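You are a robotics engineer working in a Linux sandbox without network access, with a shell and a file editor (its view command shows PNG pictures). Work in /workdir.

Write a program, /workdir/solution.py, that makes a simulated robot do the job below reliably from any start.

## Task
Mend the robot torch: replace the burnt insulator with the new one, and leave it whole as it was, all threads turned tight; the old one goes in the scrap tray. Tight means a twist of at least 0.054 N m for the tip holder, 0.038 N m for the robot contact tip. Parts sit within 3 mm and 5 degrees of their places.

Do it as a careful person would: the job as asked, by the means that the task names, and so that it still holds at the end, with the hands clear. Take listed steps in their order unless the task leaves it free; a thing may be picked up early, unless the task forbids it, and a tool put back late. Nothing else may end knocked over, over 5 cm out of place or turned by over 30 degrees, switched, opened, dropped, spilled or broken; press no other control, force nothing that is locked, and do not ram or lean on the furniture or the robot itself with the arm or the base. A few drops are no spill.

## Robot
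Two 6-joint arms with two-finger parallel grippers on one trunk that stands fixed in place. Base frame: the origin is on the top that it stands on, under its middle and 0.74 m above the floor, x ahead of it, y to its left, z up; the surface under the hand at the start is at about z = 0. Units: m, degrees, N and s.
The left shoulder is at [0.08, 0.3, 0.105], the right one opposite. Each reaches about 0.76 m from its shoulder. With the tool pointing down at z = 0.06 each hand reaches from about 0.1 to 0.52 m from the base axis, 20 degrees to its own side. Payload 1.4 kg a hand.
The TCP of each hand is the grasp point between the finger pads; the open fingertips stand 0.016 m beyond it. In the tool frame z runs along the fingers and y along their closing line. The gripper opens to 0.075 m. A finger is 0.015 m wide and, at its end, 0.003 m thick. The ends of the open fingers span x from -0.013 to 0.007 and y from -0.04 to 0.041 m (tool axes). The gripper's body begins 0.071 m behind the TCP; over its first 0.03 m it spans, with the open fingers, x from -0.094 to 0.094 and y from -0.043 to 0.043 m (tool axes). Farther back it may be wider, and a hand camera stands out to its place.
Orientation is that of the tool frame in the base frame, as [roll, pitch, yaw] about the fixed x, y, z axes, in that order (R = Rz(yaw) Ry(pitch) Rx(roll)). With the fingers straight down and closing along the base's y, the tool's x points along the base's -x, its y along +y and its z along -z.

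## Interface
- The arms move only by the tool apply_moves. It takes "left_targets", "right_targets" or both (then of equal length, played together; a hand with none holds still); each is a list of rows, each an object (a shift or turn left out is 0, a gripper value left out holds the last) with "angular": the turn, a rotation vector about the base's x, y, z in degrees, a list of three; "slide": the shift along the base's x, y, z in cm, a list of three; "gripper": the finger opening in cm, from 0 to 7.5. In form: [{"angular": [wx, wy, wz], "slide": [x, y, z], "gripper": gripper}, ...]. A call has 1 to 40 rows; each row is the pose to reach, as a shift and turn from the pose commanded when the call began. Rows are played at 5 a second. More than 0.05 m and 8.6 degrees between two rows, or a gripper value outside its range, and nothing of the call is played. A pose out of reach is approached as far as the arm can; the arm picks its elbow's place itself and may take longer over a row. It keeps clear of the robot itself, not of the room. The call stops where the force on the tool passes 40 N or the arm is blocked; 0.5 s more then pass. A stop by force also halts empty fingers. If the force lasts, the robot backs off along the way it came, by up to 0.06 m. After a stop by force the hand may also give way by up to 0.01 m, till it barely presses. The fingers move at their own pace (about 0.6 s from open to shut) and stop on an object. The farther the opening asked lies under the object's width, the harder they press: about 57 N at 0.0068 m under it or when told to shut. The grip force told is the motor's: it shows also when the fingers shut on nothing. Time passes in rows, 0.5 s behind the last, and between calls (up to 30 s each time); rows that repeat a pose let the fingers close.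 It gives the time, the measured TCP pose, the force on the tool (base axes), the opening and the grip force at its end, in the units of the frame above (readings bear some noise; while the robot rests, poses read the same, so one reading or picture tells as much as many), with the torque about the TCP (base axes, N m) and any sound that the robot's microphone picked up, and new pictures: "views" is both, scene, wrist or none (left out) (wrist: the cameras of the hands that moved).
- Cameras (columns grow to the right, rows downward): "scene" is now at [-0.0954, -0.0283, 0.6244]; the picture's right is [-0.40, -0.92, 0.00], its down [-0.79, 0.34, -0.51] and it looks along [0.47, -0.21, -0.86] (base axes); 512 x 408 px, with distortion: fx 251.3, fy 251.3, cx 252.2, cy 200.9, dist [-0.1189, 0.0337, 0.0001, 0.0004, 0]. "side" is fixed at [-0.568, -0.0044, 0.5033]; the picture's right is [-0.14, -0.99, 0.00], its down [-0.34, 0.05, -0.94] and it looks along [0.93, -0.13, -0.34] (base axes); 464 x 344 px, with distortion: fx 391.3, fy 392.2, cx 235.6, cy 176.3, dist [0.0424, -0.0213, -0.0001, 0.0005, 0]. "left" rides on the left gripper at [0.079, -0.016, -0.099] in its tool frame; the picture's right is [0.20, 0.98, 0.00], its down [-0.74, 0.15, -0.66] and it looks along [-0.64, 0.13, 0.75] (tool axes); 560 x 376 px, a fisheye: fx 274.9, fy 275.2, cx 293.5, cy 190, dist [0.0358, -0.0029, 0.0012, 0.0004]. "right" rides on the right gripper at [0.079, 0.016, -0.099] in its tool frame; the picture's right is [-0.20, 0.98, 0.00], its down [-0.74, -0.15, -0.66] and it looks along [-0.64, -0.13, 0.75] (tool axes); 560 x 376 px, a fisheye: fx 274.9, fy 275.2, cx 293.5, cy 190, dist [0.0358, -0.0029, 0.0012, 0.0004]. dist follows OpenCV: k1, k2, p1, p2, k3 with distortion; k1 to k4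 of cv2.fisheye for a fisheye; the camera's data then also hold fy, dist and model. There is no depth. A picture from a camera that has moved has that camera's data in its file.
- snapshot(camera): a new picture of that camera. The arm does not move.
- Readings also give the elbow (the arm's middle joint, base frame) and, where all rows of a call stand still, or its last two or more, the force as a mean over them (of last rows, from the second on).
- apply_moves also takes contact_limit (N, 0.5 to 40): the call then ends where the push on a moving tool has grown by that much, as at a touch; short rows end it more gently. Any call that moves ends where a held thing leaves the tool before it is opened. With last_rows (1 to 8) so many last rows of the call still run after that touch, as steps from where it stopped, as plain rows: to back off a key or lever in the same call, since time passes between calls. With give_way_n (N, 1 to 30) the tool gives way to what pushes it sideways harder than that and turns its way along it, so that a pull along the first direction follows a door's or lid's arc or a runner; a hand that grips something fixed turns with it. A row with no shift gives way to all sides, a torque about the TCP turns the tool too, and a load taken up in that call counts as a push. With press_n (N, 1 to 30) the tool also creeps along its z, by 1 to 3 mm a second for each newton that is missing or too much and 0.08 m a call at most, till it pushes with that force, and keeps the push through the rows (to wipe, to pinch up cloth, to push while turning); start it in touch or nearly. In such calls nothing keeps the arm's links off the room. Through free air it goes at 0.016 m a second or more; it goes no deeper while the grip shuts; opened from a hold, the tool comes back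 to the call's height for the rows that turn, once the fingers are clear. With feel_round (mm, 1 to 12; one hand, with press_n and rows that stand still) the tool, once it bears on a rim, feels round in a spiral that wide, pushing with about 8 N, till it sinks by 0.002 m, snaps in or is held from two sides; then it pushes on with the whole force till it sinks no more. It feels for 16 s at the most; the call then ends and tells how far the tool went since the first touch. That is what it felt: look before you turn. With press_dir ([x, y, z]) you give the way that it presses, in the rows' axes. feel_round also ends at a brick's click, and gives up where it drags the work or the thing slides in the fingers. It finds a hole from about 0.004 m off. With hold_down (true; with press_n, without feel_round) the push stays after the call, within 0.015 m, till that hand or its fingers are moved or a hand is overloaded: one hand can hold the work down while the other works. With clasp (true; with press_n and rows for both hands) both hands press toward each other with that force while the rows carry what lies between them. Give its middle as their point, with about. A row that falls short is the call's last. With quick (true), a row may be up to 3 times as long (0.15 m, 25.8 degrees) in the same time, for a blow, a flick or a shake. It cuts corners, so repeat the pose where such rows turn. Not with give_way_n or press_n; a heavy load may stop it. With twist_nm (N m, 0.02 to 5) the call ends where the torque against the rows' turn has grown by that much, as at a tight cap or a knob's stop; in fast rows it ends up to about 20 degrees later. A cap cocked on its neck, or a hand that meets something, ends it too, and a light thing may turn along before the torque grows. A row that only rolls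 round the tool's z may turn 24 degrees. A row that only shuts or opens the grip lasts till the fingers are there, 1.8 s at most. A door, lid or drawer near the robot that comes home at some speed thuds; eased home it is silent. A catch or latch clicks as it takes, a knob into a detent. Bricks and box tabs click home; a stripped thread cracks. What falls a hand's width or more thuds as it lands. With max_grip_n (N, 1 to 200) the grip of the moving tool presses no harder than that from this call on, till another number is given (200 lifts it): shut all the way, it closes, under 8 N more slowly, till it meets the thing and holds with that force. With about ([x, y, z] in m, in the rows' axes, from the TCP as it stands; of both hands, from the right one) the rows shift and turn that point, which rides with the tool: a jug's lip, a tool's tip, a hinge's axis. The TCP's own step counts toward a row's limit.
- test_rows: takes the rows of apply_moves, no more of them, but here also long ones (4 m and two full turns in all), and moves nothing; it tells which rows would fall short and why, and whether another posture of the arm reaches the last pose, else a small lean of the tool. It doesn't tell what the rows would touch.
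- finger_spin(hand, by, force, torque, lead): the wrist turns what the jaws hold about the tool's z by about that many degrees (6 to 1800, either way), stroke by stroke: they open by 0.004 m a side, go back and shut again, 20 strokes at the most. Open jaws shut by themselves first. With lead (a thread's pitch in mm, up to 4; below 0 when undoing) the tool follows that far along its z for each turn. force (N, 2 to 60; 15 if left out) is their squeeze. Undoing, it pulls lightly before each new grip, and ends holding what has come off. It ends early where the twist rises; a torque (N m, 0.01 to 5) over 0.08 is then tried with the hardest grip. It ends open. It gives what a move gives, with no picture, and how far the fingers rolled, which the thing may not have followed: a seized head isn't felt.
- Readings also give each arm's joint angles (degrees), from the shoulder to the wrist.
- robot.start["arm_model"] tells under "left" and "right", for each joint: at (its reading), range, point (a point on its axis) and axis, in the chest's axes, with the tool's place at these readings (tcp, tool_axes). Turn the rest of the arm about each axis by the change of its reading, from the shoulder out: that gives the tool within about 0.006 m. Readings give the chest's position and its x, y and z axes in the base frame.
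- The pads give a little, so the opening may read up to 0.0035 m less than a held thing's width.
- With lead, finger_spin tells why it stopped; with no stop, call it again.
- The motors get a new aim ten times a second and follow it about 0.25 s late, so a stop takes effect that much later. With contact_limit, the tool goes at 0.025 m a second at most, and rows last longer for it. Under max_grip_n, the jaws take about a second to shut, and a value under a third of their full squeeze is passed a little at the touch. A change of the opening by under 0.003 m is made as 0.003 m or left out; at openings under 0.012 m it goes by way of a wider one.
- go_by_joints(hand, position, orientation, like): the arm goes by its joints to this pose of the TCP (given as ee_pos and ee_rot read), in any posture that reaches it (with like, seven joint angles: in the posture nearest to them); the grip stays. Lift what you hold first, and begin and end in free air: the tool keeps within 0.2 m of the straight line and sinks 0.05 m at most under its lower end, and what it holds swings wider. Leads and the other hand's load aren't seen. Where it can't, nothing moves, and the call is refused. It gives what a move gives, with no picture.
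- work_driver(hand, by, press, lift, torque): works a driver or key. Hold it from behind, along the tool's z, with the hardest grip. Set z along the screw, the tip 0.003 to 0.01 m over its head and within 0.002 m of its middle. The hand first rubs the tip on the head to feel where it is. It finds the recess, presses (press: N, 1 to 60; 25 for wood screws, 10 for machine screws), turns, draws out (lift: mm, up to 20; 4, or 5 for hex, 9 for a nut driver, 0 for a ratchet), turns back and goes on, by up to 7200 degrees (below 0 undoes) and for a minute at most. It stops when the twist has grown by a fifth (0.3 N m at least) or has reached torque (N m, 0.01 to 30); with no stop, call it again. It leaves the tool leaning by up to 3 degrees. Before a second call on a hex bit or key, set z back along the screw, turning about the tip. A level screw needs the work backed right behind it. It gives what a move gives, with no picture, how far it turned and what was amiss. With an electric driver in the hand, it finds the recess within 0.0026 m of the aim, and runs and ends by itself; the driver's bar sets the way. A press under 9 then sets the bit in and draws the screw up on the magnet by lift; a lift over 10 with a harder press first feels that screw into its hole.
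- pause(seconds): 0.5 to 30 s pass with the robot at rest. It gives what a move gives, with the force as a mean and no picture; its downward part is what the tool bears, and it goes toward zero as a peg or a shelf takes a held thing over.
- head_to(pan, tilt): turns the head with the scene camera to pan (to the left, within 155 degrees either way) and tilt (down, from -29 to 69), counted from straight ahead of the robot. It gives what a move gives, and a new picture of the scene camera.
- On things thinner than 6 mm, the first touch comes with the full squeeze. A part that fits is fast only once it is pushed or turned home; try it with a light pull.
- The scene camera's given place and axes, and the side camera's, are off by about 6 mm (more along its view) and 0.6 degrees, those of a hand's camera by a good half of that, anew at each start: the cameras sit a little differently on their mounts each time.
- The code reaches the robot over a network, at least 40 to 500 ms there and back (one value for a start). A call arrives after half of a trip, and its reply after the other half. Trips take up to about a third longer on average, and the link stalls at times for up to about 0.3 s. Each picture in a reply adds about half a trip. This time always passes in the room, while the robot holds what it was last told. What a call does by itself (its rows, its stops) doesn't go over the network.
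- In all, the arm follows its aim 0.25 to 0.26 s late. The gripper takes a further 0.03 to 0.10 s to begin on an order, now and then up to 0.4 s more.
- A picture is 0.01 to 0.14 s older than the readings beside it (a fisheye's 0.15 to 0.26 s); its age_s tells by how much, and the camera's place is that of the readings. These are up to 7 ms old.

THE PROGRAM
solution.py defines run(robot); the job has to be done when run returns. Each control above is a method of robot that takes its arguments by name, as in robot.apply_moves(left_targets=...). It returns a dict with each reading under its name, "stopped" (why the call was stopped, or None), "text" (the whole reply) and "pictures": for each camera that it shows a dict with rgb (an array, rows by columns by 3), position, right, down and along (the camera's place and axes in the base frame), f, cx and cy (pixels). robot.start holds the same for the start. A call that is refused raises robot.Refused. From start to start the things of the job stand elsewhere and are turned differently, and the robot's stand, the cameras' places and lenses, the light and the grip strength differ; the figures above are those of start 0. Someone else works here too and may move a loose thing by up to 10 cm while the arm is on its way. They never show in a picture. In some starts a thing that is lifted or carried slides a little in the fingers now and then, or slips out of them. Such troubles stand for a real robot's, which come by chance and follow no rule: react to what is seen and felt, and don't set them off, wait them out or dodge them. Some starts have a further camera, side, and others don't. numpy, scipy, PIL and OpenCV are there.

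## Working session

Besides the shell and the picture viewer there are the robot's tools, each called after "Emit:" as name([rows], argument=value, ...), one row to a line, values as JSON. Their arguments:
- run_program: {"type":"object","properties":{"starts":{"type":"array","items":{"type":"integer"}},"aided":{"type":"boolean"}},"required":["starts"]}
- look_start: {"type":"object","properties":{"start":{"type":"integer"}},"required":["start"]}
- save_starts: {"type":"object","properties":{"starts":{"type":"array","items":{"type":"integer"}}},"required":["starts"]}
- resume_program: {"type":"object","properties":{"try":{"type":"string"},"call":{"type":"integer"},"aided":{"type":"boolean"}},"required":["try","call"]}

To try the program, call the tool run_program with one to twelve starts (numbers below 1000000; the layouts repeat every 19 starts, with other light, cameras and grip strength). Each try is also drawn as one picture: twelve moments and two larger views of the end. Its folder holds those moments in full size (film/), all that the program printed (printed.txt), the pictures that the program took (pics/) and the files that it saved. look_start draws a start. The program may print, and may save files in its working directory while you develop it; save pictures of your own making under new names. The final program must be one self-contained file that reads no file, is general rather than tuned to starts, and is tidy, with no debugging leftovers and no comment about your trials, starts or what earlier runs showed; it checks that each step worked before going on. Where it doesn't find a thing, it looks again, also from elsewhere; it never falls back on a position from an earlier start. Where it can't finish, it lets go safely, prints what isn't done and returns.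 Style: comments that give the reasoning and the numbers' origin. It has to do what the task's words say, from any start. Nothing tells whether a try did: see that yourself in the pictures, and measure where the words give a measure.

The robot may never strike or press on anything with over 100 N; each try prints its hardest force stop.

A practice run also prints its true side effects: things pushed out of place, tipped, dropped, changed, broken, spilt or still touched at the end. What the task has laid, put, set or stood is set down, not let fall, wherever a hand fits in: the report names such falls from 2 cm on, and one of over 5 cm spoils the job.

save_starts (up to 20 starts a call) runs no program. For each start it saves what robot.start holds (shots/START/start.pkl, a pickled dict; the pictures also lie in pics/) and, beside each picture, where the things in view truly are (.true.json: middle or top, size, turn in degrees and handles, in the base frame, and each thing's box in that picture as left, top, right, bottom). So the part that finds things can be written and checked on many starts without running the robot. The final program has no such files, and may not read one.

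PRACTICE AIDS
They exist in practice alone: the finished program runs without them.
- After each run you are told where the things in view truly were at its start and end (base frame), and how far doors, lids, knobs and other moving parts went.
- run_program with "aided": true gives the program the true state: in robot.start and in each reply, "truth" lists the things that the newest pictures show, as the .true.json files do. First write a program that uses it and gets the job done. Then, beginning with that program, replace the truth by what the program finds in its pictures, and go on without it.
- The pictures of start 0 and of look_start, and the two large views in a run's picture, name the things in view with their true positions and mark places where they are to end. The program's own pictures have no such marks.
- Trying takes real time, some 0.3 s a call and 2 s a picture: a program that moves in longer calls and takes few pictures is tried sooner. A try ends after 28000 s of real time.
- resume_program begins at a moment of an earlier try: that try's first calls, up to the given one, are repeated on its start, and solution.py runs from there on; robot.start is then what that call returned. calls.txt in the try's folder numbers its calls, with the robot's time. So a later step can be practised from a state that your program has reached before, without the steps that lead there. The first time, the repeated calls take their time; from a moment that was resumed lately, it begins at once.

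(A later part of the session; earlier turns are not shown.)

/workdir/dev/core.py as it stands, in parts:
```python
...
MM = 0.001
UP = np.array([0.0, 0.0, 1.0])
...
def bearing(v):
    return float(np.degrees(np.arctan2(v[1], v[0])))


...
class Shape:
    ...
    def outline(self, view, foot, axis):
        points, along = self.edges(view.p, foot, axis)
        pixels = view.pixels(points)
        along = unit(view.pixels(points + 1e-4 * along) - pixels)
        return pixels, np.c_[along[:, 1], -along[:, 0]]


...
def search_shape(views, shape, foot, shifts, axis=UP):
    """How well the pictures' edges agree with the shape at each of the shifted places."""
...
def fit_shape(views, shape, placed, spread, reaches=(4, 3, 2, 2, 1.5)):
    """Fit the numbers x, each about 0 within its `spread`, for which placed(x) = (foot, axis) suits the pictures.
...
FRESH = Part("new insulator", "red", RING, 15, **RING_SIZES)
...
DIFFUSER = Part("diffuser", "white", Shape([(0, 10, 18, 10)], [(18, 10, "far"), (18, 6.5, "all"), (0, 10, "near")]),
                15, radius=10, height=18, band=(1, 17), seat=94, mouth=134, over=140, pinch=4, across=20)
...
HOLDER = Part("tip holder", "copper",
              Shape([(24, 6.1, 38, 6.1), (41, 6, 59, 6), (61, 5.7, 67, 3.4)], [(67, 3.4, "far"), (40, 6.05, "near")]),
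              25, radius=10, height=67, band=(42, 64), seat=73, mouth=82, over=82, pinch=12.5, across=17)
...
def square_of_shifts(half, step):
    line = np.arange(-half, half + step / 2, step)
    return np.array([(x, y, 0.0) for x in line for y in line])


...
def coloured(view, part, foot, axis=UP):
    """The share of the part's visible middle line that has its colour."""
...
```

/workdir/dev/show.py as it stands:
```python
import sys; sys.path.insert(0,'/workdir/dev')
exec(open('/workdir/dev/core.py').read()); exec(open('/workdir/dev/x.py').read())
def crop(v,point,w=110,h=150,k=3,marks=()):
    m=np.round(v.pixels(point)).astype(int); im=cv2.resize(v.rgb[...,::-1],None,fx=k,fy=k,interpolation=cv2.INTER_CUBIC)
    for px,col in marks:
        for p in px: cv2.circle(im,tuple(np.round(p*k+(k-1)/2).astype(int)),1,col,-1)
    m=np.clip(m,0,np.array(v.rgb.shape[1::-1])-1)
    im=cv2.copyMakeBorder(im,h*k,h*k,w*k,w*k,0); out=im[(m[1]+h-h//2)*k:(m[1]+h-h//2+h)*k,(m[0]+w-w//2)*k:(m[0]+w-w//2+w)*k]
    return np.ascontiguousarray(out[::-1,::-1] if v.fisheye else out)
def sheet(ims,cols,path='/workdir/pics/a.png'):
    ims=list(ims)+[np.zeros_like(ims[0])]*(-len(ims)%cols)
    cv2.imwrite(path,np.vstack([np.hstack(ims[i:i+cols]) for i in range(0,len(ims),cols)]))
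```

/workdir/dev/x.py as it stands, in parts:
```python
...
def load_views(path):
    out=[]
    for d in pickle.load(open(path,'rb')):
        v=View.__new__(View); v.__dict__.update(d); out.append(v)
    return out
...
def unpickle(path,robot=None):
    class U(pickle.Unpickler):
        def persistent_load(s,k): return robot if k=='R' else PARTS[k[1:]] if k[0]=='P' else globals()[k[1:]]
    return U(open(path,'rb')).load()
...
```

Emit:
run_program(starts=[0,3,8,10,13,17], aided=true)

```text
start 0: the program ran to its end; ended at 251 s after 110 calls; force stops 0; side effects: none; picture: runs/017_start0/film.png
truly, at the start (base frame, m): new insulator middle [0.179, -0.199, 0.006], turned -111.0 degrees; robot contact tip middle [0.299, -0.182, 0.123], turned -45.0 degrees; long gas nozzle middle [0.299, -0.182, 0.095], turned -45.0 degrees; scrap top [0.372, -0.351, 0.004], turned -22.0 degrees; scrap tray middle [0.372, -0.351, 0.013], turned -22.0 degrees; magnifying glass middle [0.204, 0.43, 0.009], turned -20.0 degrees; parts block middle [0.179, 0.026, 0.009], turned -72.0 degrees; leaflet middle [0.558, -0.009, 0.133], turned -56.0 degrees
truly, at the end (base frame, m): new insulator middle [0.179, -0.199, 0.006], turned -111.0 degrees; gas diffuser middle [0.44, -0.199, 0.009], turned -42.0 degrees; tip holder middle [0.439, -0.199, 0.029], turned 45.0 degrees; robot contact tip middle [0.439, -0.199, 0.058], turned 45.0 degrees; long gas nozzle middle [0.38, -0.073, 0.047], turned -67.0 degrees; burnt insulator middle [0.299, -0.182, 0.076], turned -45.0 degrees; scrap top [0.372, -0.351, 0.004], turned -22.0 degrees; scrap tray middle [0.372, -0.351, 0.013], turned -22.0 degrees; magnifying glass middle [0.204, 0.43, 0.009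], turned -20.0 degrees; leaflet middle [0.558, -0.009, 0.133], turned -56.0 degrees; parts block middle [0.179, 0.026, 0.009], turned -72.0 degrees
0 find the torch and the parts (call 0, real 0s)
  [27|40s] offset [-0.    1.29 -0.52  2.1   0.88  3.49] mount [ 2.8   3.86 -3.04 -0.33 -0.45  0.2 ] torch [ 300.57 -188.67    0.  ] [0.299, -0.182, 0.095] cloud 166
1 take off the nozzle (call 27, real 81s)
  [31|53s] grip nozzle w=26.3 lean 9.9 yaw -0 dfoot [-0.73  0.   -0.21] at [ 300.51 -188.57   48.  ]
    ![32] t=56.2 ['heard: pop']
  [35|64s] hold nozzle x=[ 0.27 -0.18 -1.56  0.01] +-[0.65 0.66 0.66] share 0.85 foot [355.01 -82.64  37.61] *[0.353, -0.075, 0.084] y-67.0 t1
  [39|70s] let go at [381.08 -79.21   0.  ]
2 take off the diffuser (call 41, real 142s)
  [46|83s] grip diffuser w=18.9 lean 6.1 yaw 0 dfoot [0.17 0.   0.16] at [ 300.78 -189.08   94.  ]
  [49|91s] hold diffuser x=[-0.69 -0.61 -1.91 -0.05] +-[0.8  0.64 1.16] share 0.87 foot [ 420.66 -218.53   41.58] *[0.419, -0.212, 0.051] y-42.0 t0
  [53|97s] let go at [ 442.35 -206.77    0.  ]
3 unscrew the tip holder (call 55, real 191s)
  [97|223s] unscrewed flats 45.2 w=15.7 dfoot [ 0.    0.   -0.43]
Traceback (most recent call last):
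  File "solution.py", line 1601, in g
    try: f()
         ~^^
  File "solution.py", line 1496, in <lambda>
    ("unscrew the tip holder", lambda: self.shift(HOLDER, self.unscrew, self.nest)),
                                       ~~~~~~~~~~^^^^^^^^^^^^^^^^^^^^^^^^^^^^^^^^^
  File "solution.py", line 1486, in shift
    return leave()
  File "solution.py", line 1411, in nest
    self.locate(DIFFUSER)
    ~~~~~~~~~~~^^^^^^^^^^
  File "solution.py", line 1099, in locate
    views.append(self.look_at(self.feet[part] + part.height * UP, 0.045, aside, (part,)))
                 ~~~~~~~~~~~~^^^^^^^^^^^^^^^^^^^^^^^^^^^^^^^^^^^^^^^^^^^^^^^^^^^^^^^^^^^
  File "solution.py", line 1002, in look_at
    raise Trouble("there is no place to look from")
<run_path>.Trouble: there is no place to look from

Stopped: there is no place to look from. Not done: unscrew the tip holder; put the burnt insulator in the tray; fit the new insulator; screw in the tip holder; tighten the contact tip; fit the diffuser; push on the nozzle.
  [104|242s] hold tip holder x=[ 0.79  0.05 -1.68 -0.18] +-[1.43 0.75 1.59] share 0.78 foot [ 418.29 -212.52   40.38] *[0.415, -0.204, 0.061] y46.0 t0
  [108|248s] let go at [ 442.43 -206.45    0.  ]
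The hand could not be cleared: the tip holder did not stay standing.
end real 516s

start 3: the program ran to its end; ended at 543 s after 211 calls; force stops 0; side effects: none; picture: runs/017_start3/film.png
truly, at the start (base frame, m): new insulator middle [0.404, 0.118, 0.006], turned 137.0 degrees; robot contact tip middle [0.384, 0.267, 0.123], turned -135.0 degrees; long gas nozzle middle [0.384, 0.267, 0.095], turned -135.0 degrees; scrap top [0.286, -0.013, 0.004], turned -157.0 degrees; scrap tray middle [0.286, -0.013, 0.013], turned -157.0 degrees; parts block middle [0.503, 0.417, 0.009], turned -152.0 degrees; leaflet middle [0.637, 0.081, 0.133], turned -140.0 degrees
truly, at the end (base frame, m): new insulator middle [0.384, 0.267, 0.076], turned 114.0 degrees; gas diffuser middle [0.248, 0.272, 0.009], turned -139.0 degrees; tip holder middle [0.384, 0.267, 0.093], turned -132.0 degrees; robot contact tip middle [0.384, 0.267, 0.123], turned -132.0 degrees; long gas nozzle middle [0.358, 0.398, 0.047], turned -112.0 degrees; burnt insulator middle [0.289, -0.017, 0.01], turned 176.0 degrees; scrap top [0.286, -0.013, 0.004], turned -157.0 degrees; scrap tray middle [0.286, -0.013, 0.013], turned -157.0 degrees; leaflet middle [0.637, 0.081, 0.133], turned -140.0 degrees
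are 0.68 foot [280.32 -33.47  51.05] *[0.29, -0.018, 0.057] y176.0 t1
  [116|282s] let go at [279.68 -33.13   4.  ]
5 fit the new insulator (call 118, real 573s)
  [127|303s] grip new insulator w=19.1 lean 6.1 yaw 45 dfoot [-0.03  0.    1.05] at [396.39 100.59  -0.06]
  [130|310s] hold new insulator x=[-0.17 -0.27 -1.92  0.01] +-[0.89 0.76 1.4 ] share 0.73 foot [376.95 251.88  88.92] *[0.383, 0.267, 0.095] y114.0 t0
  [134|317s] inserted dz=-0.6 dxy=[0.14 0.12]
  [135|318s] let go at [378.17 251.6   69.36]
  [137|321s] seat new insulator dz=-0.5 share 0.72 colour 0.63 *[0.384, 0.267, 0.076] y114.0 t0
6 screw in the tip holder (call 137, real 659s)
  [145|341s] grip tip holder w=16.0 lean -0.3 yaw 15 dfoot [-0.33 -0.   -0.48] at [241.24 259.17   9.19]
  [148|348s] hold tip holder x=[ 0.2   0.14 -0.15 -0.15] +-[1.44 0.8  1.83] share 0.71 foot [377.79 253.22  95.23] *[0.384, 0.268, 0.115] y-132.0 t1
  [157|362s] inserted dz=0.1 dxy=[-0.1   0.49]
  [158|363s] let go at [378.17 251.6   77.  ]
    ![181] t=473.6 ['stopped in row 25 (left hand): the torque grew by the amount asked; the commanded pose is now the measured one']
  [191|491s] twist True lags [0.3 0.2 0.1 9.2 0.5 0.8 0.4 1.4 1.6 1.6 1.4 1.5 2.9 0.3]
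7 tighten the contact tip (call 192, real 1109s)
  [194|495s] seat tip holder dz=0.1 share 0.87 colour 0.95 *[0.384, 0.267, 0.093] y-132.0 t0
  [198|502s] twist True lags [1.4 1.6 1.6 1.4 1.5 2.9 0.3 0.5 0.4 0.3 0.4 0.2 1.4 0.1]
8 fit the diffuser (call 199, real 1130s)

    take()
    ~~~~^^
  File "solution.py", line 1501, in <lambda>
    ("fit the diffuser", lambda: self.shift(DIFFUSER, lambda: self.take(DIFFUSER), self.put_on)),
                                                              ~~~~~~~~~^^^^^^^^^^
  File "solution.py", line 1195, in take
    hold, yaw = self.reach_for(part)
                ~~~~~~~~~~~~~~^^^^^^
  File "solution.py", line 1157, in reach_for
    views = [] if self.on_torch(part) else self.locate(part)
                                           ~~~~~~~~~~~^^^^^^
  File "solution.py", line 1099, in locate
    views.append(self.look_at(self.feet[part] + part.height * UP, 0.045, aside, (part,)))
                 ~~~~~~~~~~~~^^^^^^^^^^^^^^^^^^^^^^^^^^^^^^^^^^^^^^^^^^^^^^^^^^^^^^^^^^^
  File "solution.py", line 1002, in look_at
    raise Trouble("there is no place to look from")
<run_path>.Trouble: there is no place to look from

Stopped: there is no place to look from. Not done: fit the diffuser; push on the nozzle.
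end real 1200s

start 8: the program ran to its end; ended at 361 s after 155 calls; force stops 0; side effects: none; picture: runs/017_start8/film.png
truly, at the start (base frame, m): new insulator middle [0.28, 0.241, 0.006], turned -105.0 degrees; robot contact tip middle [0.313, 0.196, 0.123], turned -135.0 degrees; long gas nozzle middle [0.313, 0.196, 0.095], turned -135.0 degrees; scrap top [0.147, 0.137, 0.004], turned -112.0 degrees; parts block middle [0.484, 0.141, 0.009], turned -134.0 degrees; scrap tray middle [0.147, 0.137, 0.013], turned -112.0 degrees; leaflet middle [0.528, -0.051, 0.133], turned -137.0 degrees
truly, at the end (base frame, m): new insulator middle [0.313, 0.195, 0.076], turned -68.0 degrees; gas diffuser middle [0.363, 0.07, 0.009], turned -134.0 degrees; tip holder middle [0.364, 0.068, 0.029], turned -69.0 degrees; robot contact tip middle [0.364, 0.068, 0.058], turned -69.0 degrees; long gas nozzle middle [0.439, 0.246, 0.047], turned -135.0 degrees; burnt insulator middle [0.147, 0.138, 0.01], turned -176.0 degrees; scrap top [0.147, 0.137, 0.004], turned -112.0 degrees; leaflet middle [0.528, -0.051, 0.133], turned -137.0 degrees; parts block middle [0.484, 0.141, 0.009], turned -134.0 degrees; scrap tray middle [0.147, 0.137, 0.013], turned -112.0 degrees
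 +-[0.84 0.61 1.11] share 0.75 foot [339.2   71.96  40.77] *[0.341, 0.077, 0.051] y-134.0 t0
  [51|101s] let go at [359.98  62.46   0.  ]
3 unscrew the tip holder (call 53, real 196s)
  [95|230s] unscrewed flats 15.5 w=15.9 dfoot [ 0.    0.   -0.22]
  [101|246s] hold tip holder x=[ 0.44 -0.32 -0.92 -0.  ] +-[1.36 0.8  1.79] share 0.73 foot [362.37  62.82  30.76] *[0.365, 0.068, 0.052] y-69.0 t0
  [108|257s] inserted dz=-1.3 dxy=[ 0.88 -1.24]
  [109|258s] let go at [360.29  61.93   9.  ]
4 put the burnt insulator in the tray (call 111, real 540s)
  [117|272s] grip burnt insulator w=19.2 lean 6.0 yaw -0 dfoot [-0.43  0.   -0.18] at [310.41 190.21  70.  ]
  [122|287s] hold burnt insulator x=[-1.32 -0.48 -2.2   0.03] +-[0.87 0.7  1.44] share 0.66 foot [143.11 132.61  50.52] *[0.147, 0.141, 0.056] y-176.0 t0
  [125|292s] let go at [143.69 130.02   4.  ]
5 fit the new insulator (call 127, real 608s)
  [136|324s] grip new insulator w=18.9 lean 31.9 yaw -46 dfoot [-0.53  0.    0.07] at [278.28 235.73   0.62]
  [139|330s] hold new insulator x=[-0.04 -0.34  0.3  -0.03] +-[0.81 0.91 1.35] share 0.51 foot [311.55 192.67  90.88] *[0.314, 0.198, 0.096] y-68.0 t0
  [144|338s] inserted dz=0.5 dxy=[ 0.61 -0.73]
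  [145|339s] let go at [310.39 190.16  70.55]
  [147|342s] seat new insulator dz=1.6 share 0.71 colour 0.74 *[0.313, 0.195, 0.076] y-68.0 t0
6 screw in the tip holder (call 147, real 706s)
the tip holder has been moved; trying again
ck (most recent call last):
  File "solution.py", line 1601, in g
    try: f()
         ~^^
  File "solution.py", line 1499, in <lambda>
    ("screw in the tip holder", lambda: self.shift(HOLDER, lambda: self.take(HOLDER), self.screw_in)),
                                        ~~~~~~~~~~^^^^^^^^^^^^^^^^^^^^^^^^^^^^^^^^^^^^^^^^^^^^^^^^^^
  File "solution.py", line 1485, in shift
    take()
    ~~~~^^
  File "solution.py", line 1499, in <lambda>
    ("screw in the tip holder", lambda: self.shift(HOLDER, lambda: self.take(HOLDER), self.screw_in)),
                                                                   ~~~~~~~~~^^^^^^^^
  File "solution.py", line 1195, in take
    hold, yaw = self.reach_for(part)
                ~~~~~~~~~~~~~~^^^^^^
  File "solution.py", line 1167, in reach_for
    raise Astray(f"the {part.name} has been moved")
<run_path>.Astray: the tip holder has been moved

Stopped: the tip holder has been moved. Not done: screw in the tip holder; tighten the contact tip; fit the diffuser; push on the nozzle.
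end real 746s

start 10: the program ran to its end; ended at 125 s after 59 calls; force stops 0; side effects: none; picture: runs/017_start10/film.png
truly, at the start (base frame, m): new insulator middle [0.267, -0.253, 0.006], turned -152.0 degrees; robot contact tip middle [0.334, -0.217, 0.123], turned -45.0 degrees; long gas nozzle middle [0.334, -0.217, 0.095], turned -45.0 degrees; scrap top [0.54, -0.396, 0.004], turned -30.0 degrees; magnifying glass middle [0.239, 0.395, 0.009], turned -20.0 degrees; scrap tray middle [0.54, -0.396, 0.013], turned -30.0 degrees; leaflet middle [0.621, -0.15, 0.133], turned -33.0 degrees; parts block middle [0.143, -0.082, 0.009], turned -32.0 degrees
truly, at the end (base frame, m): new insulator middle [0.267, -0.253, 0.006], turned -152.0 degrees; gas diffuser middle [0.36, -0.357, 0.009], turned -87.0 degrees; tip holder middle [0.334, -0.217, 0.093], turned -45.0 degrees; robot contact tip middle [0.334, -0.217, 0.123], turned -45.0 degrees; long gas nozzle middle [0.256, -0.108, 0.047], turned -18.0 degrees; burnt insulator middle [0.334, -0.217, 0.076], turned -45.0 degrees; scrap top [0.54, -0.396, 0.004], turned -30.0 degrees; magnifying glass middle [0.239, 0.395, 0.009], turned -20.0 degrees; scrap tray middle [0.54, -0.396, 0.013], turned -30.0 degrees; leaflet middle [0.621, -0.15, 0.133], turned -33.0 degrees; parts block middle [0.143, -0.082, 0.009], turned -32.0 degrees
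0 find the torch and the parts (call 0, real 0s)
  [27|48s] offset [-0.    0.26 -0.55 -1.24 -0.53 -3.52] mount [ 4.04 -1.78  3.52 -0.28  0.28 -0.26] torch [ 336.17 -209.25    0.  ] [0.334, -0.217, 0.095] cloud 174
1 take off the nozzle (call 27, real 91s)
  [33|66s] grip nozzle w=26.8 lean 14.0 yaw 0 dfoot [0.39 0.   0.21] at [ 336.17 -209.27   48.  ]
    ![34] t=69.2 ['heard: pop']
  [37|78s] hold nozzle x=[ 0.46 -0.63 -1.3  -0.1 ] +-[0.56 0.72 0.82] share 0.89 foot [ 237.9  -118.19   39.6 ] *[0.236, -0.126, 0.087] y-18.0 t1
  [41|85s] let go at [ 256.73 -100.32    0.  ]
2 take off the diffuser (call 43, real 160s)
  [48|100s] grip diffuser w=19.0 lean 6.1 yaw -0 dfoot [0.71 0.   0.47] at [ 336.13 -209.11   94.  ]
  [51|108s] hold diffuser x=[-0.1  -0.35 -1.88 -0.1 ] +-[0.76 0.66 1.12] share 0.79 foot [ 342.32 -340.79   41.35] *[0.339, -0.348, 0.051] y-87.0 t0
  [55|115s] let go at [ 363.2  -350.92    0.  ]
the diffuser did not stay standing; trying again
Traceback (most recent call last):
  File "solution.py", line 1601, in g
    try: f()
         ~^^
  File "solution.py", line 1495, in <lambda>
    ("take off the diffuser", lambda: self.shift(DIFFUSER, lambda: self.take(DIFFUSER), self.park)),
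                                      ~~~~~~~~~~^^^^^^^^^^^^^^^^^^^^^^^^^^^^^^^^^^^^^^^^^^^^^^^^^^
  File "solution.py", line 1486, in shift
    return leave()
  File "solution.py", line 1261, in park
    raise Astray(f"the {part.name} did not stay standing")
<run_path>.Astray: the diffuser did not stay standing

Stopped: the diffuser did not stay standing. Not done: take off the diffuser; unscrew the tip holder; put the burnt insulator in the tray; fit the new insulator; screw in the tip holder; tighten the contact tip; fit the diffuser; push on the nozzle.
end real 220s

start 13: the program ran to its end; ended at 245 s after 103 calls; force stops 0; side effects: none; picture: runs/017_start13/film.png
truly, at the start (base frame, m): new insulator middle [0.057, -0.077, 0.006], turned 28.0 degrees; robot contact tip middle [0.228, -0.111, 0.123], turned -45.0 degrees; long gas nozzle middle [0.228, -0.111, 0.095], turned -45.0 degrees; scrap top [0.352, -0.304, 0.004], turned -77.0 degrees; scrap tray middle [0.352, -0.304, 0.013], turned -77.0 degrees; magnifying glass middle [0.133, 0.501, 0.009], turned -20.0 degrees; leaflet middle [0.477, 0.03, 0.133], turned -64.0 degrees; parts block middle [0.165, 0.014, 0.009], turned -24.0 degrees
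truly, at the end (base frame, m): new insulator middle [0.057, -0.077, 0.006], turned 28.0 degrees; gas diffuser middle [0.218, -0.25, 0.009], turned -16.0 degrees; tip holder middle [0.217, -0.25, 0.029], turned -129.0 degrees; robot contact tip middle [0.217, -0.25, 0.058], turned -129.0 degrees; long gas nozzle middle [0.313, -0.005, 0.047], turned 0.0 degrees; burnt insulator middle [0.228, -0.111, 0.076], turned -45.0 degrees; scrap top [0.352, -0.304, 0.004], turned -77.0 degrees; scrap tray middle [0.352, -0.304, 0.013], turned -77.0 degrees; parts block middle [0.165, 0.014, 0.009], turned -24.0 degrees; magnifying glass middle [0.133, 0.501, 0.009], turned -20.0 degrees; leaflet middle [0.477, 0.03, 0.133], turned -64.0 degrees
0 find the torch and the parts (call 0, real 0s)
  [27|42s] offset [ 0.    0.88 -0.13  2.05 -2.91 -2.02] mount [-1.06 -2.22 -0.98 -0.14  0.1   0.19] torch [ 238.59 -115.41    0.  ] [0.228, -0.111, 0.095] cloud 175
1 take off the nozzle (call 27, real 83s)
  [30|54s] grip nozzle w=26.5 lean 10.0 yaw 0 dfoot [ 0.3   0.   -1.23] at [ 238.69 -115.5    48.  ]
    ![31] t=57.0 ['heard: pop']
  [34|65s] hold nozzle x=[ 0.54 -0.25 -1.08  0.1 ] +-[0.62 0.66 0.7 ] share 0.92 foot [326.52 -32.51  40.59] *[0.317, -0.029, 0.087] y-1.0 t1
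  [38|72s] let go at [323.53  -9.19   0.  ]
2 take off the diffuser (call 40, real 139s)
  [43|83s] grip diffuser w=19.3 lean 6.0 yaw 0 dfoot [-0.65  0.   -0.43] at [ 238.8  -115.59   94.  ]
  [46|90s] hold diffuser x=[-0.1  -0.7  -2.41  0.01] +-[0.78 0.61 1.07] share 0.84 foot [ 225.63 -279.15   41.59] *[0.213, -0.274, 0.051] y-16.0 t0
  [50|97s] let go at [ 230.23 -254.9     0.  ]
3 unscrew the tip holder (call 52, real 185s)
  [89|205s] unscrewed flats 46.8 w=15.6 dfoot [ 0.    0.   -0.43]
Traceback (most recent call last):
  File "solution.py", line 1601, in g
    try: f()
         ~^^
  File "solution.py", line 1496, in <lambda>
    ("unscrew the tip holder", lambda: self.shift(HOLDER, self.unscrew, self.nest)),
                                       ~~~~~~~~~~^^^^^^^^^^^^^^^^^^^^^^^^^^^^^^^^^
  File "solution.py", line 1486, in shift
    return leave()
  File "solution.py", line 1411, in nest
    self.locate(DIFFUSER)
    ~~~~~~~~~~~^^^^^^^^^^
  File "solution.py", line 1099, in locate
    views.append(self.look_at(self.feet[part] + part.height * UP, 0.045, aside, (part,)))
                 ~~~~~~~~~~~~^^^^^^^^^^^^^^^^^^^^^^^^^^^^^^^^^^^^^^^^^^^^^^^^^^^^^^^^^^^
  File "solution.py", line 1002, in look_at
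    raise Trouble("there is no place to look from")
<run_path>.Trouble: there is no place to look from

Stopped: there is no place to look from. Not done: unscrew the tip holder; put the burnt insulator in the tray; fit the new insulator; screw in the tip holder; tighten the contact tip; fit the diffuser; push on the nozzle.
  [97|235s] hold tip holder x=[ 1.2  -0.14 -1.31 -0.08] +-[1.49 0.7  1.79] share 0.78 foot [ 224.5  -279.39   40.74] *[0.213, -0.275, 0.061] y-130.0 t1
  [101|242s] let go at [ 229.4  -254.67    0.  ]
The hand could not be cleared: the tip holder did not stay standing.
end real 507s

start 17: the program ran to its end; ended at 124 s after 56 calls; force stops 0; side effects: none; picture: runs/017_start17/film.png
truly, at the start (base frame, m): new insulator middle [0.321, -0.26, 0.006], turned 57.0 degrees; robot contact tip middle [0.334, -0.217, 0.123], turned -45.0 degrees; long gas nozzle middle [0.334, -0.217, 0.095], turned -45.0 degrees; scrap top [0.536, -0.404, 0.004], turned -67.0 degrees; magnifying glass middle [0.239, 0.395, 0.009], turned -20.0 degrees; scrap tray middle [0.536, -0.404, 0.013], turned -67.0 degrees; parts block middle [0.293, -0.079, 0.009], turned -15.0 degrees; leaflet middle [0.574, -0.08, 0.133], turned -50.0 degrees
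truly, at the end (base frame, m): new insulator middle [0.321, -0.26, 0.006], turned 57.0 degrees; gas diffuser middle [0.214, -0.339, 0.009], turned -14.0 degrees; tip holder middle [0.334, -0.217, 0.093], turned -45.0 degrees; robot contact tip middle [0.334, -0.217, 0.123], turned -45.0 degrees; long gas nozzle middle [0.202, -0.195, 0.047], turned 18.0 degrees; burnt insulator middle [0.334, -0.217, 0.076], turned -45.0 degrees; scrap top [0.536, -0.404, 0.004], turned -67.0 degrees; magnifying glass middle [0.239, 0.395, 0.009], turned -20.0 degrees; parts block middle [0.293, -0.079, 0.009], turned -15.0 degrees; scrap tray middle [0.536, -0.404, 0.013], turned -67.0 degrees; leaflet middle [0.574, -0.08, 0.133], turned -50.0 degrees
0 find the torch and the parts (call 0, real 0s)
  [27|49s] offset [-0.    0.08 -0.57 -2.28  2.6  -3.5 ] mount [ 2.47  2.77 -4.5   0.04 -0.15 -0.16] torch [ 333.69 -217.3     0.  ] [0.334, -0.217, 0.095] cloud 211
1 take off the nozzle (call 27, real 95s)
  [30|63s] grip nozzle w=26.7 lean 13.9 yaw 0 dfoot [-0.1   0.    0.77] at [ 333.59 -216.93   48.  ]
    ![31] t=65.9 ['heard: pop']
  [34|75s] hold nozzle x=[ 0.35 -0.13 -0.88 -0.01] +-[0.61 0.68 0.71] share 0.91 foot [ 193.17 -219.31   37.52] *[0.195, -0.221, 0.084] y18.0 t0
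  [38|83s] let go at [ 200.36 -192.83    0.  ]
2 take off the diffuser (call 40, real 164s)
  [45|98s] grip diffuser w=19.2 lean 6.0 yaw 0 dfoot [-0.15  0.   -0.04] at [ 333.61 -217.01   94.  ]
  [48|107s] hold diffuser x=[-0.49 -0.35 -1.92 -0.1 ] +-[0.93 0.65 1.22] share 0.75 foot [ 194.32 -355.65   38.87] *[0.197, -0.358, 0.047] y-14.0 t0
  [52|114s] let go at [ 211.2  -338.24    0.  ]
the diffuser did not stay standing; trying again
Traceback (most recent call last):
  File "solution.py", line 1601, in g
    try: f()
         ~^^
  File "solution.py", line 1495, in <lambda>
    ("take off the diffuser", lambda: self.shift(DIFFUSER, lambda: self.take(DIFFUSER), self.park)),
                                      ~~~~~~~~~~^^^^^^^^^^^^^^^^^^^^^^^^^^^^^^^^^^^^^^^^^^^^^^^^^^
  File "solution.py", line 1486, in shift
    return leave()
  File "solution.py", line 1261, in park
    raise Astray(f"the {part.name} did not stay standing")
<run_path>.Astray: the diffuser did not stay standing

Stopped: the diffuser did not stay standing. Not done: take off the diffuser; unscrew the tip holder; put the burnt insulator in the tray; fit the new insulator; screw in the tip holder; tighten the contact tip; fit the diffuser; push on the nozzle.
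end real 226s
```

```bash
cd /workdir && cat > dev/t18.py <<'E'
exec(open('/workdir/dev/show.py').read())
ims=[]
for s in (0,3,8,10,13,17):
    V=load_views(f'/workdir/runs/017_start{s}/all.views')
    print(s,[(v.n,v.stage) for v in V[12:]])
    import glob
    ck=sorted(glob.glob(f'/workdir/runs/017_start{s}/*.ck'))[-1]
    n,st=unpickle(ck)
    print('  ',{p.name:(f*1000).round(1) for p,f in st['feet'].items()})
E
python3 dev/t18.py
```

```text
0 [(35, 1), (41, 1), (49, 2), (55, 2), (99, 3), (102, 3), (104, 3), (110, 3)]
   {'tip holder': array([ 300.6, -188.7,   73. ]), 'burnt insulator': array([ 300.6, -188.7,   70. ]), 'new insulator': array([ 178.5, -205. ,    0. ]), 'nozzle': array([382.4, -79.5,   0. ]), 'diffuser': array([ 442. , -206.5,    0. ])}
3 [(34, 1), (40, 1), (47, 2), (53, 2), (92, 3), (94, 3), (96, 3), (104, 3), (111, 4), (113, 4), (118, 4), (120, 5), (122, 5), (124, 5), (130, 5), (137, 5), (139, 6), (141, 6), (143, 6), (148, 6), (194, 7), (201, 8), (203, 8), (206, 8), (209, 8)]
   {'nozzle': array([354.3, 384.2,   0. ]), 'diffuser': array([243. , 258.9,   0. ]), 'burnt insulator': array([279.7, -33.1,   4. ]), 'new insulator': array([378.2, 251.6,  70. ]), 'tip holder': array([378.2, 251.6,  73. ])}
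8 [(34, 1), (40, 1), (47, 2), (53, 2), (97, 3), (99, 3), (101, 3), (111, 3), (120, 4), (122, 4), (127, 4), (129, 5), (131, 5), (133, 5), (139, 5), (147, 5), (149, 6), (151, 6), (153, 6)]
   {'nozzle': array([437.3, 242.1,   0. ]), 'diffuser': array([359.4,  63.2,   0. ]), 'tip holder': array([359.7,  61.8,   9. ]), 'burnt insulator': array([143.7, 130. ,   4. ]), 'new insulator': array([310.4, 190.2,  70. ])}
10 [(37, 1), (43, 1), (51, 2), (57, 2)]
   {'diffuser': array([ 336.2, -209.2,   94. ]), 'tip holder': array([ 336.2, -209.2,   73. ]), 'burnt insulator': array([ 336.2, -209.2,   70. ]), 'new insulator': array([ 269.1, -245.8,    0. ]), 'nozzle': array([258. , -99.3,   0. ])}
13 [(34, 1), (40, 1), (46, 2), (52, 2), (92, 3), (97, 3), (103, 3)]
   {'tip holder': array([ 238.6, -115.4,   73. ]), 'burnt insulator': array([ 238.6, -115.4,   70. ]), 'new insulator': array([ 63.9, -80.1,   0. ]), 'nozzle': array([322.4,  -7.4,   0. ]), 'diffuser': array([ 229.8, -254.2,    0. ])}
17 [(34, 1), (40, 1), (48, 2), (54, 2)]
   {'diffuser': array([ 333.7, -217.3,   94. ]), 'tip holder': array([ 333.7, -217.3,   73. ]), 'burnt insulator': array([ 333.7, -217.3,   70. ]), 'new insulator': array([ 324.3, -260.1,    0. ]), 'nozzle': array([ 200.4, -191.8,    0. ])}
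```

View /workdir/runs/017_start3/film.png

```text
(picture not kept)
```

```bash
cd /workdir && cat > dev/t18.py <<'E'
exec(open('/workdir/dev/show.py').read())
import glob
ims=[]
def one(s,n,part,foot,half=0.014):
    v=[v for v in load_views(f'/workdir/runs/017_start{s}/all.views') if v.n==n][0]
    foot=np.array(foot)*MM
    shifts = square_of_shifts(half, max(0.7 * MM, half / 20))
    sc=search_shape([v], part.shape, foot, shifts); f=foot+shifts[sc.argmax()]
    x,d,share=fit_shape([v], part.shape, lambda x: (f + x * MM, UP), [3, 3, 0.6]); f=f+x*MM
    print(s,n,part.name,(f-foot)*1000,'score %.2f share %.2f col %.2f'%(sc.max(),share,coloured(v,part,f)))
    c=f+UP*part.height/2
    a=crop(v,c,70,80,3); b=crop(v,c,70,80,3,[(part.shape.outline(v,f,UP)[0],(0,255,0))])
    ims.append(np.vstack([a,b]))
one(0,55,DIFFUSER,[442,-206.5,0]);one(0,99,DIFFUSER,[442,-206.5,0]);one(0,110,HOLDER,[442,-206.5,9])
one(3,92,DIFFUSER,[243,258.9,0]);one(3,201,DIFFUSER,[243,258.9,0]);one(3,203,DIFFUSER,[243,258.9,0])
one(8,151,HOLDER,[359.7,61.8,9]);one(8,153,HOLDER,[359.7,61.8,9],0.003)
one(10,57,DIFFUSER,[363.2,-350.9,0],0.006);one(13,52,DIFFUSER,[229.8,-254.2,0]);one(13,92,DIFFUSER,[229.8,-254.2,0]);one(17,54,DIFFUSER,[211.2,-338.2,0],0.006)
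sheet(ims,6)
E
python3 dev/t18.py
```

```text
0 55 diffuser [-0.06  0.03 -0.23] score 0.74 share 0.82 col 0.63
0 99 diffuser [-0.61  1.29 -0.18] score 0.58 share 0.73 col 0.26
0 110 tip holder [-1.34 -0.42 -0.39] score 0.71 share 0.82 col 0.95
3 92 diffuser [ 0.12  0.21 -0.22] score 0.70 share 0.79 col 0.68
3 201 diffuser [ 0.06 -0.32 -0.25] score 0.77 share 0.92 col 0.74
3 203 diffuser [ 0.15  0.18 -0.07] score 0.72 share 0.90 col 0.26
8 151 tip holder [-0.47 -0.95 -0.07] score 0.64 share 0.72 col 0.95
8 153 tip holder [ 0.29  1.79 -0.09] score 0.62 share 0.74 col 0.89
10 57 diffuser [-0.52  0.21  0.  ] score 0.68 share 0.83 col 0.21
13 52 diffuser [-0.02 -0.01 -0.23] score 0.77 share 0.93 col 0.68
13 92 diffuser [ 0.45 -1.12 -0.03] score 0.52 share 0.63 col 0.21
17 54 diffuser [-0.05  0.54 -0.22] score 0.76 share 0.87 col 0.26
```

View /workdir/pics/a.png

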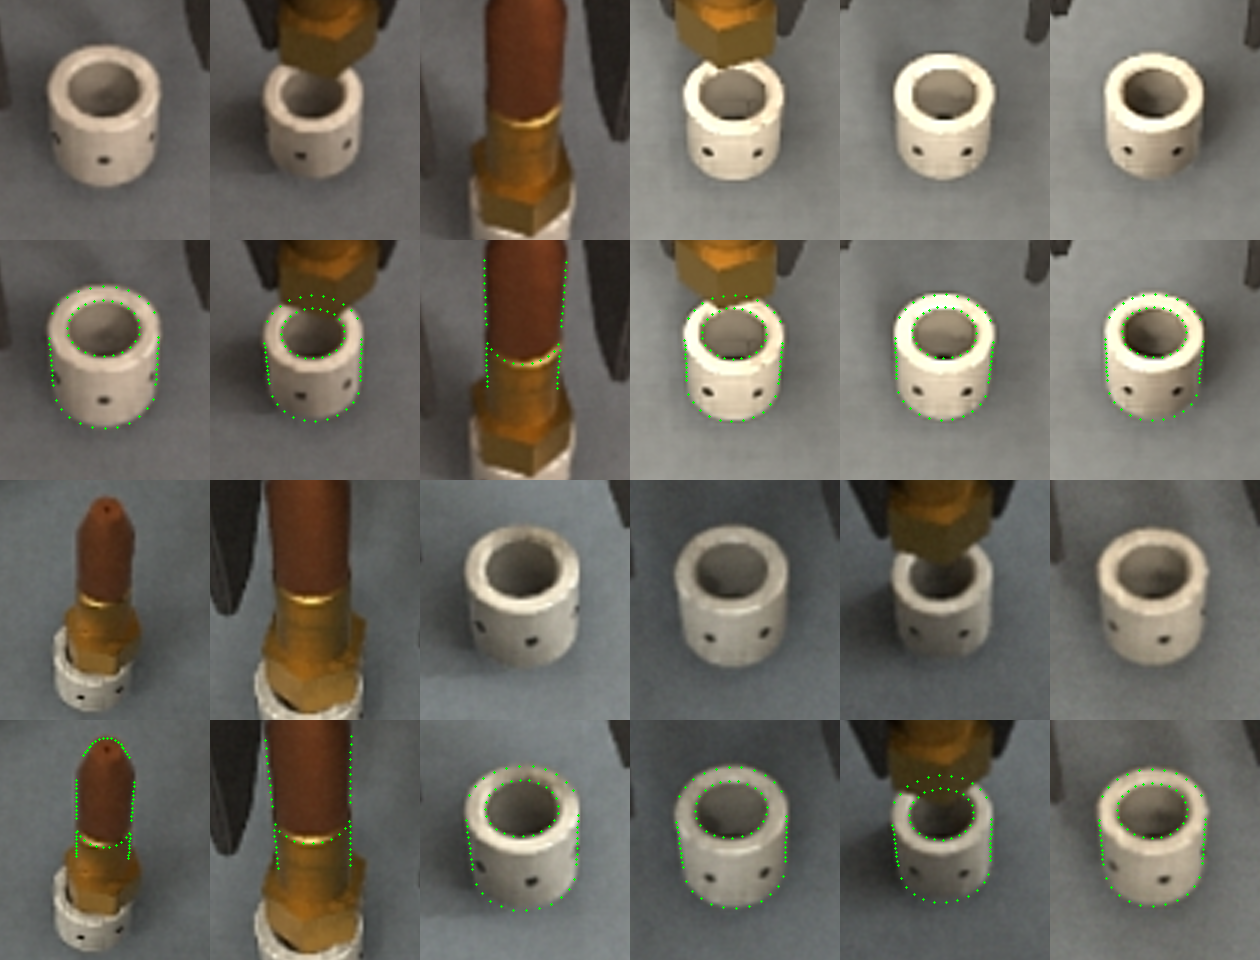

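```bash
cd /workdir && cat > dev/t19.py <<'E'
exec(open('/workdir/dev/show.py').read())
def tri(s,ns,part,foot):
    V=[v for v in load_views(f'/workdir/runs/017_start{s}/all.views') if v.n in ns]
    foot=np.array(foot)*MM; fs=[]
    for vs in [[v] for v in V]+[V]:
        shifts = square_of_shifts(0.008, 0.0007)
        sc=search_shape(vs, part.shape, foot, shifts); f=foot+shifts[sc.argmax()]
        x,d,share=fit_shape(vs, part.shape, lambda x: (f + x * MM, UP), [3, 3, 0.6]); f=f+x*MM
        v=vs[0]
        print(s,[v.n for v in vs],part.name,(f-foot)*1000,d,'score %.2f share %.2f'%(sc.max(),share),'yaw %.0f'%(bearing(v.tool_R[:,1])-90),v.q)
tri(8,(149,151,153),HOLDER,[359.7,61.8,9])
tri(8,(53,97,99),DIFFUSER,[359.7,61.8,0])
tri(8,(129,131,133),FRESH,[278.3,235.7,0])
tri(3,(139,141,143),HOLDER,[241.2,259.2,9])
tri(3,(120,122,124),FRESH,[396.4,100.6,0])
E
python3 dev/t19.py
```

```text
8 [149] tip holder [ 0.85  1.11 -0.15] [0.3  0.43 0.58] score 0.67 share 0.75 yaw -68 [ 38.66  24.05  74.51  72.21  85.09 -27.76]
8 [151] tip holder [-0.45 -0.95 -0.08] [0.51 0.11 0.57] score 0.65 share 0.72 yaw -8 [36.62 24.29 74.23 72.64 92.7  29.43]
8 [153] tip holder [ 0.29  1.79 -0.09] [0.43 0.21 0.46] score 0.63 share 0.74 yaw -38 [37.97 34.88 74.54 68.71 89.01  1.25]
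8 [149, 151, 153] tip holder [ 0.99  1.11 -0.2 ] [0.19 0.16 0.28] score 0.65 share 0.49 yaw -68 [ 38.66  24.05  74.51  72.21  85.09 -27.76]
8 [53] diffuser [-0.95  0.74 -0.23] [0.47 0.15 0.54] score 0.71 share 0.72 yaw -23 [36.95 28.27 86.73 57.49 90.69 15.03]
8 [97] diffuser [-0.02  2.33 -0.3 ] [0.28 0.39 0.55] score 0.68 share 0.80 yaw -68 [ 39.07  23.62  88.22  59.26  85.29 -27.49]
8 [99] diffuser [-0.32  1.36 -0.24] [0.48 0.13 0.56] score 0.63 share 0.69 yaw -8 [36.76 24.09 88.   59.06 93.14 29.89]
8 [53, 97, 99] diffuser [ 0.55  1.25 -1.52] [0.16 0.11 0.25] score 0.73 share 0.68 yaw -23 [36.95 28.27 86.73 57.49 90.69 15.03]
8 [129] new insulator [-1.09 -1.03 -0.18] [0.39 0.28 0.55] score 0.75 share 0.85 yaw -46 [ 17.73  -8.83 126.79  53.35  85.93 -26.27]
8 [131] new insulator [ 0.02  0.42 -0.23] [0.48 0.44 0.53] score 0.75 share 0.92 yaw 35 [ 21.6  -16.73 133.64  50.22 106.02  56.01]
8 [133] new insulator [ 0.97 -2.03 -0.06] [0.51 0.65 0.42] score 0.74 share 0.80 yaw -60 [  2.8  -20.96 143.34  37.59  63.6  -51.59]
8 [129, 131, 133] new insulator [-0.75 -0.39  0.62] [0.12 0.11 0.12] score 0.88 share 0.69 yaw -46 [ 17.73  -8.83 126.79  53.35  85.93 -26.27]
3 [139] tip holder [-0.21 -0.05 -0.23] [0.33 0.4  0.58] score 0.66 share 0.75 yaw -60 [ 12.19 -16.9  118.8   72.79  85.91 -47.51]
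3 [141] tip holder [ 0.48  0.07 -0.11] [0.5  0.15 0.57] score 0.69 share 0.75 yaw 0 [  9.   -16.69 119.16  70.11  93.23   8.71]
3 [143] tip holder [ 0.8   0.03 -0.27] [0.51 0.18 0.49] score 0.68 share 0.85 yaw 5 [  6.48  -5.39 126.6   59.41  91.62  11.59]
3 [139, 141, 143] tip holder [ 0.03 -0.14  0.2 ] [0.14 0.07 0.2 ] score 0.74 share 0.81 yaw -60 [ 12.19 -16.9  118.8   72.79  85.91 -47.51]
3 [120] new insulator [-0.05  0.33 -0.18] [0.32 0.39 0.55] score 0.75 share 0.92 yaw -58 [ 28.76  28.64  83.86  61.28  87.86 -29.38]
3 [122] new insulator [ 0.08  0.97 -0.19] [0.46 0.18 0.56] score 0.75 share 0.88 yaw 1 [27.89 28.51 82.73 61.48 95.53 28.19]
3 [124] new insulator [-0.35  0.24 -0.26] [0.44 0.25 0.54] score 0.75 share 0.83 yaw 16 [26.32 31.02 84.24 60.51 95.89 42.09]
3 [120, 122, 124] new insulator [-0.18  0.58 -0.06] [0.13 0.09 0.19] score 0.90 share 0.83 yaw -58 [ 28.76  28.64  83.86  61.28  87.86 -29.38]
```

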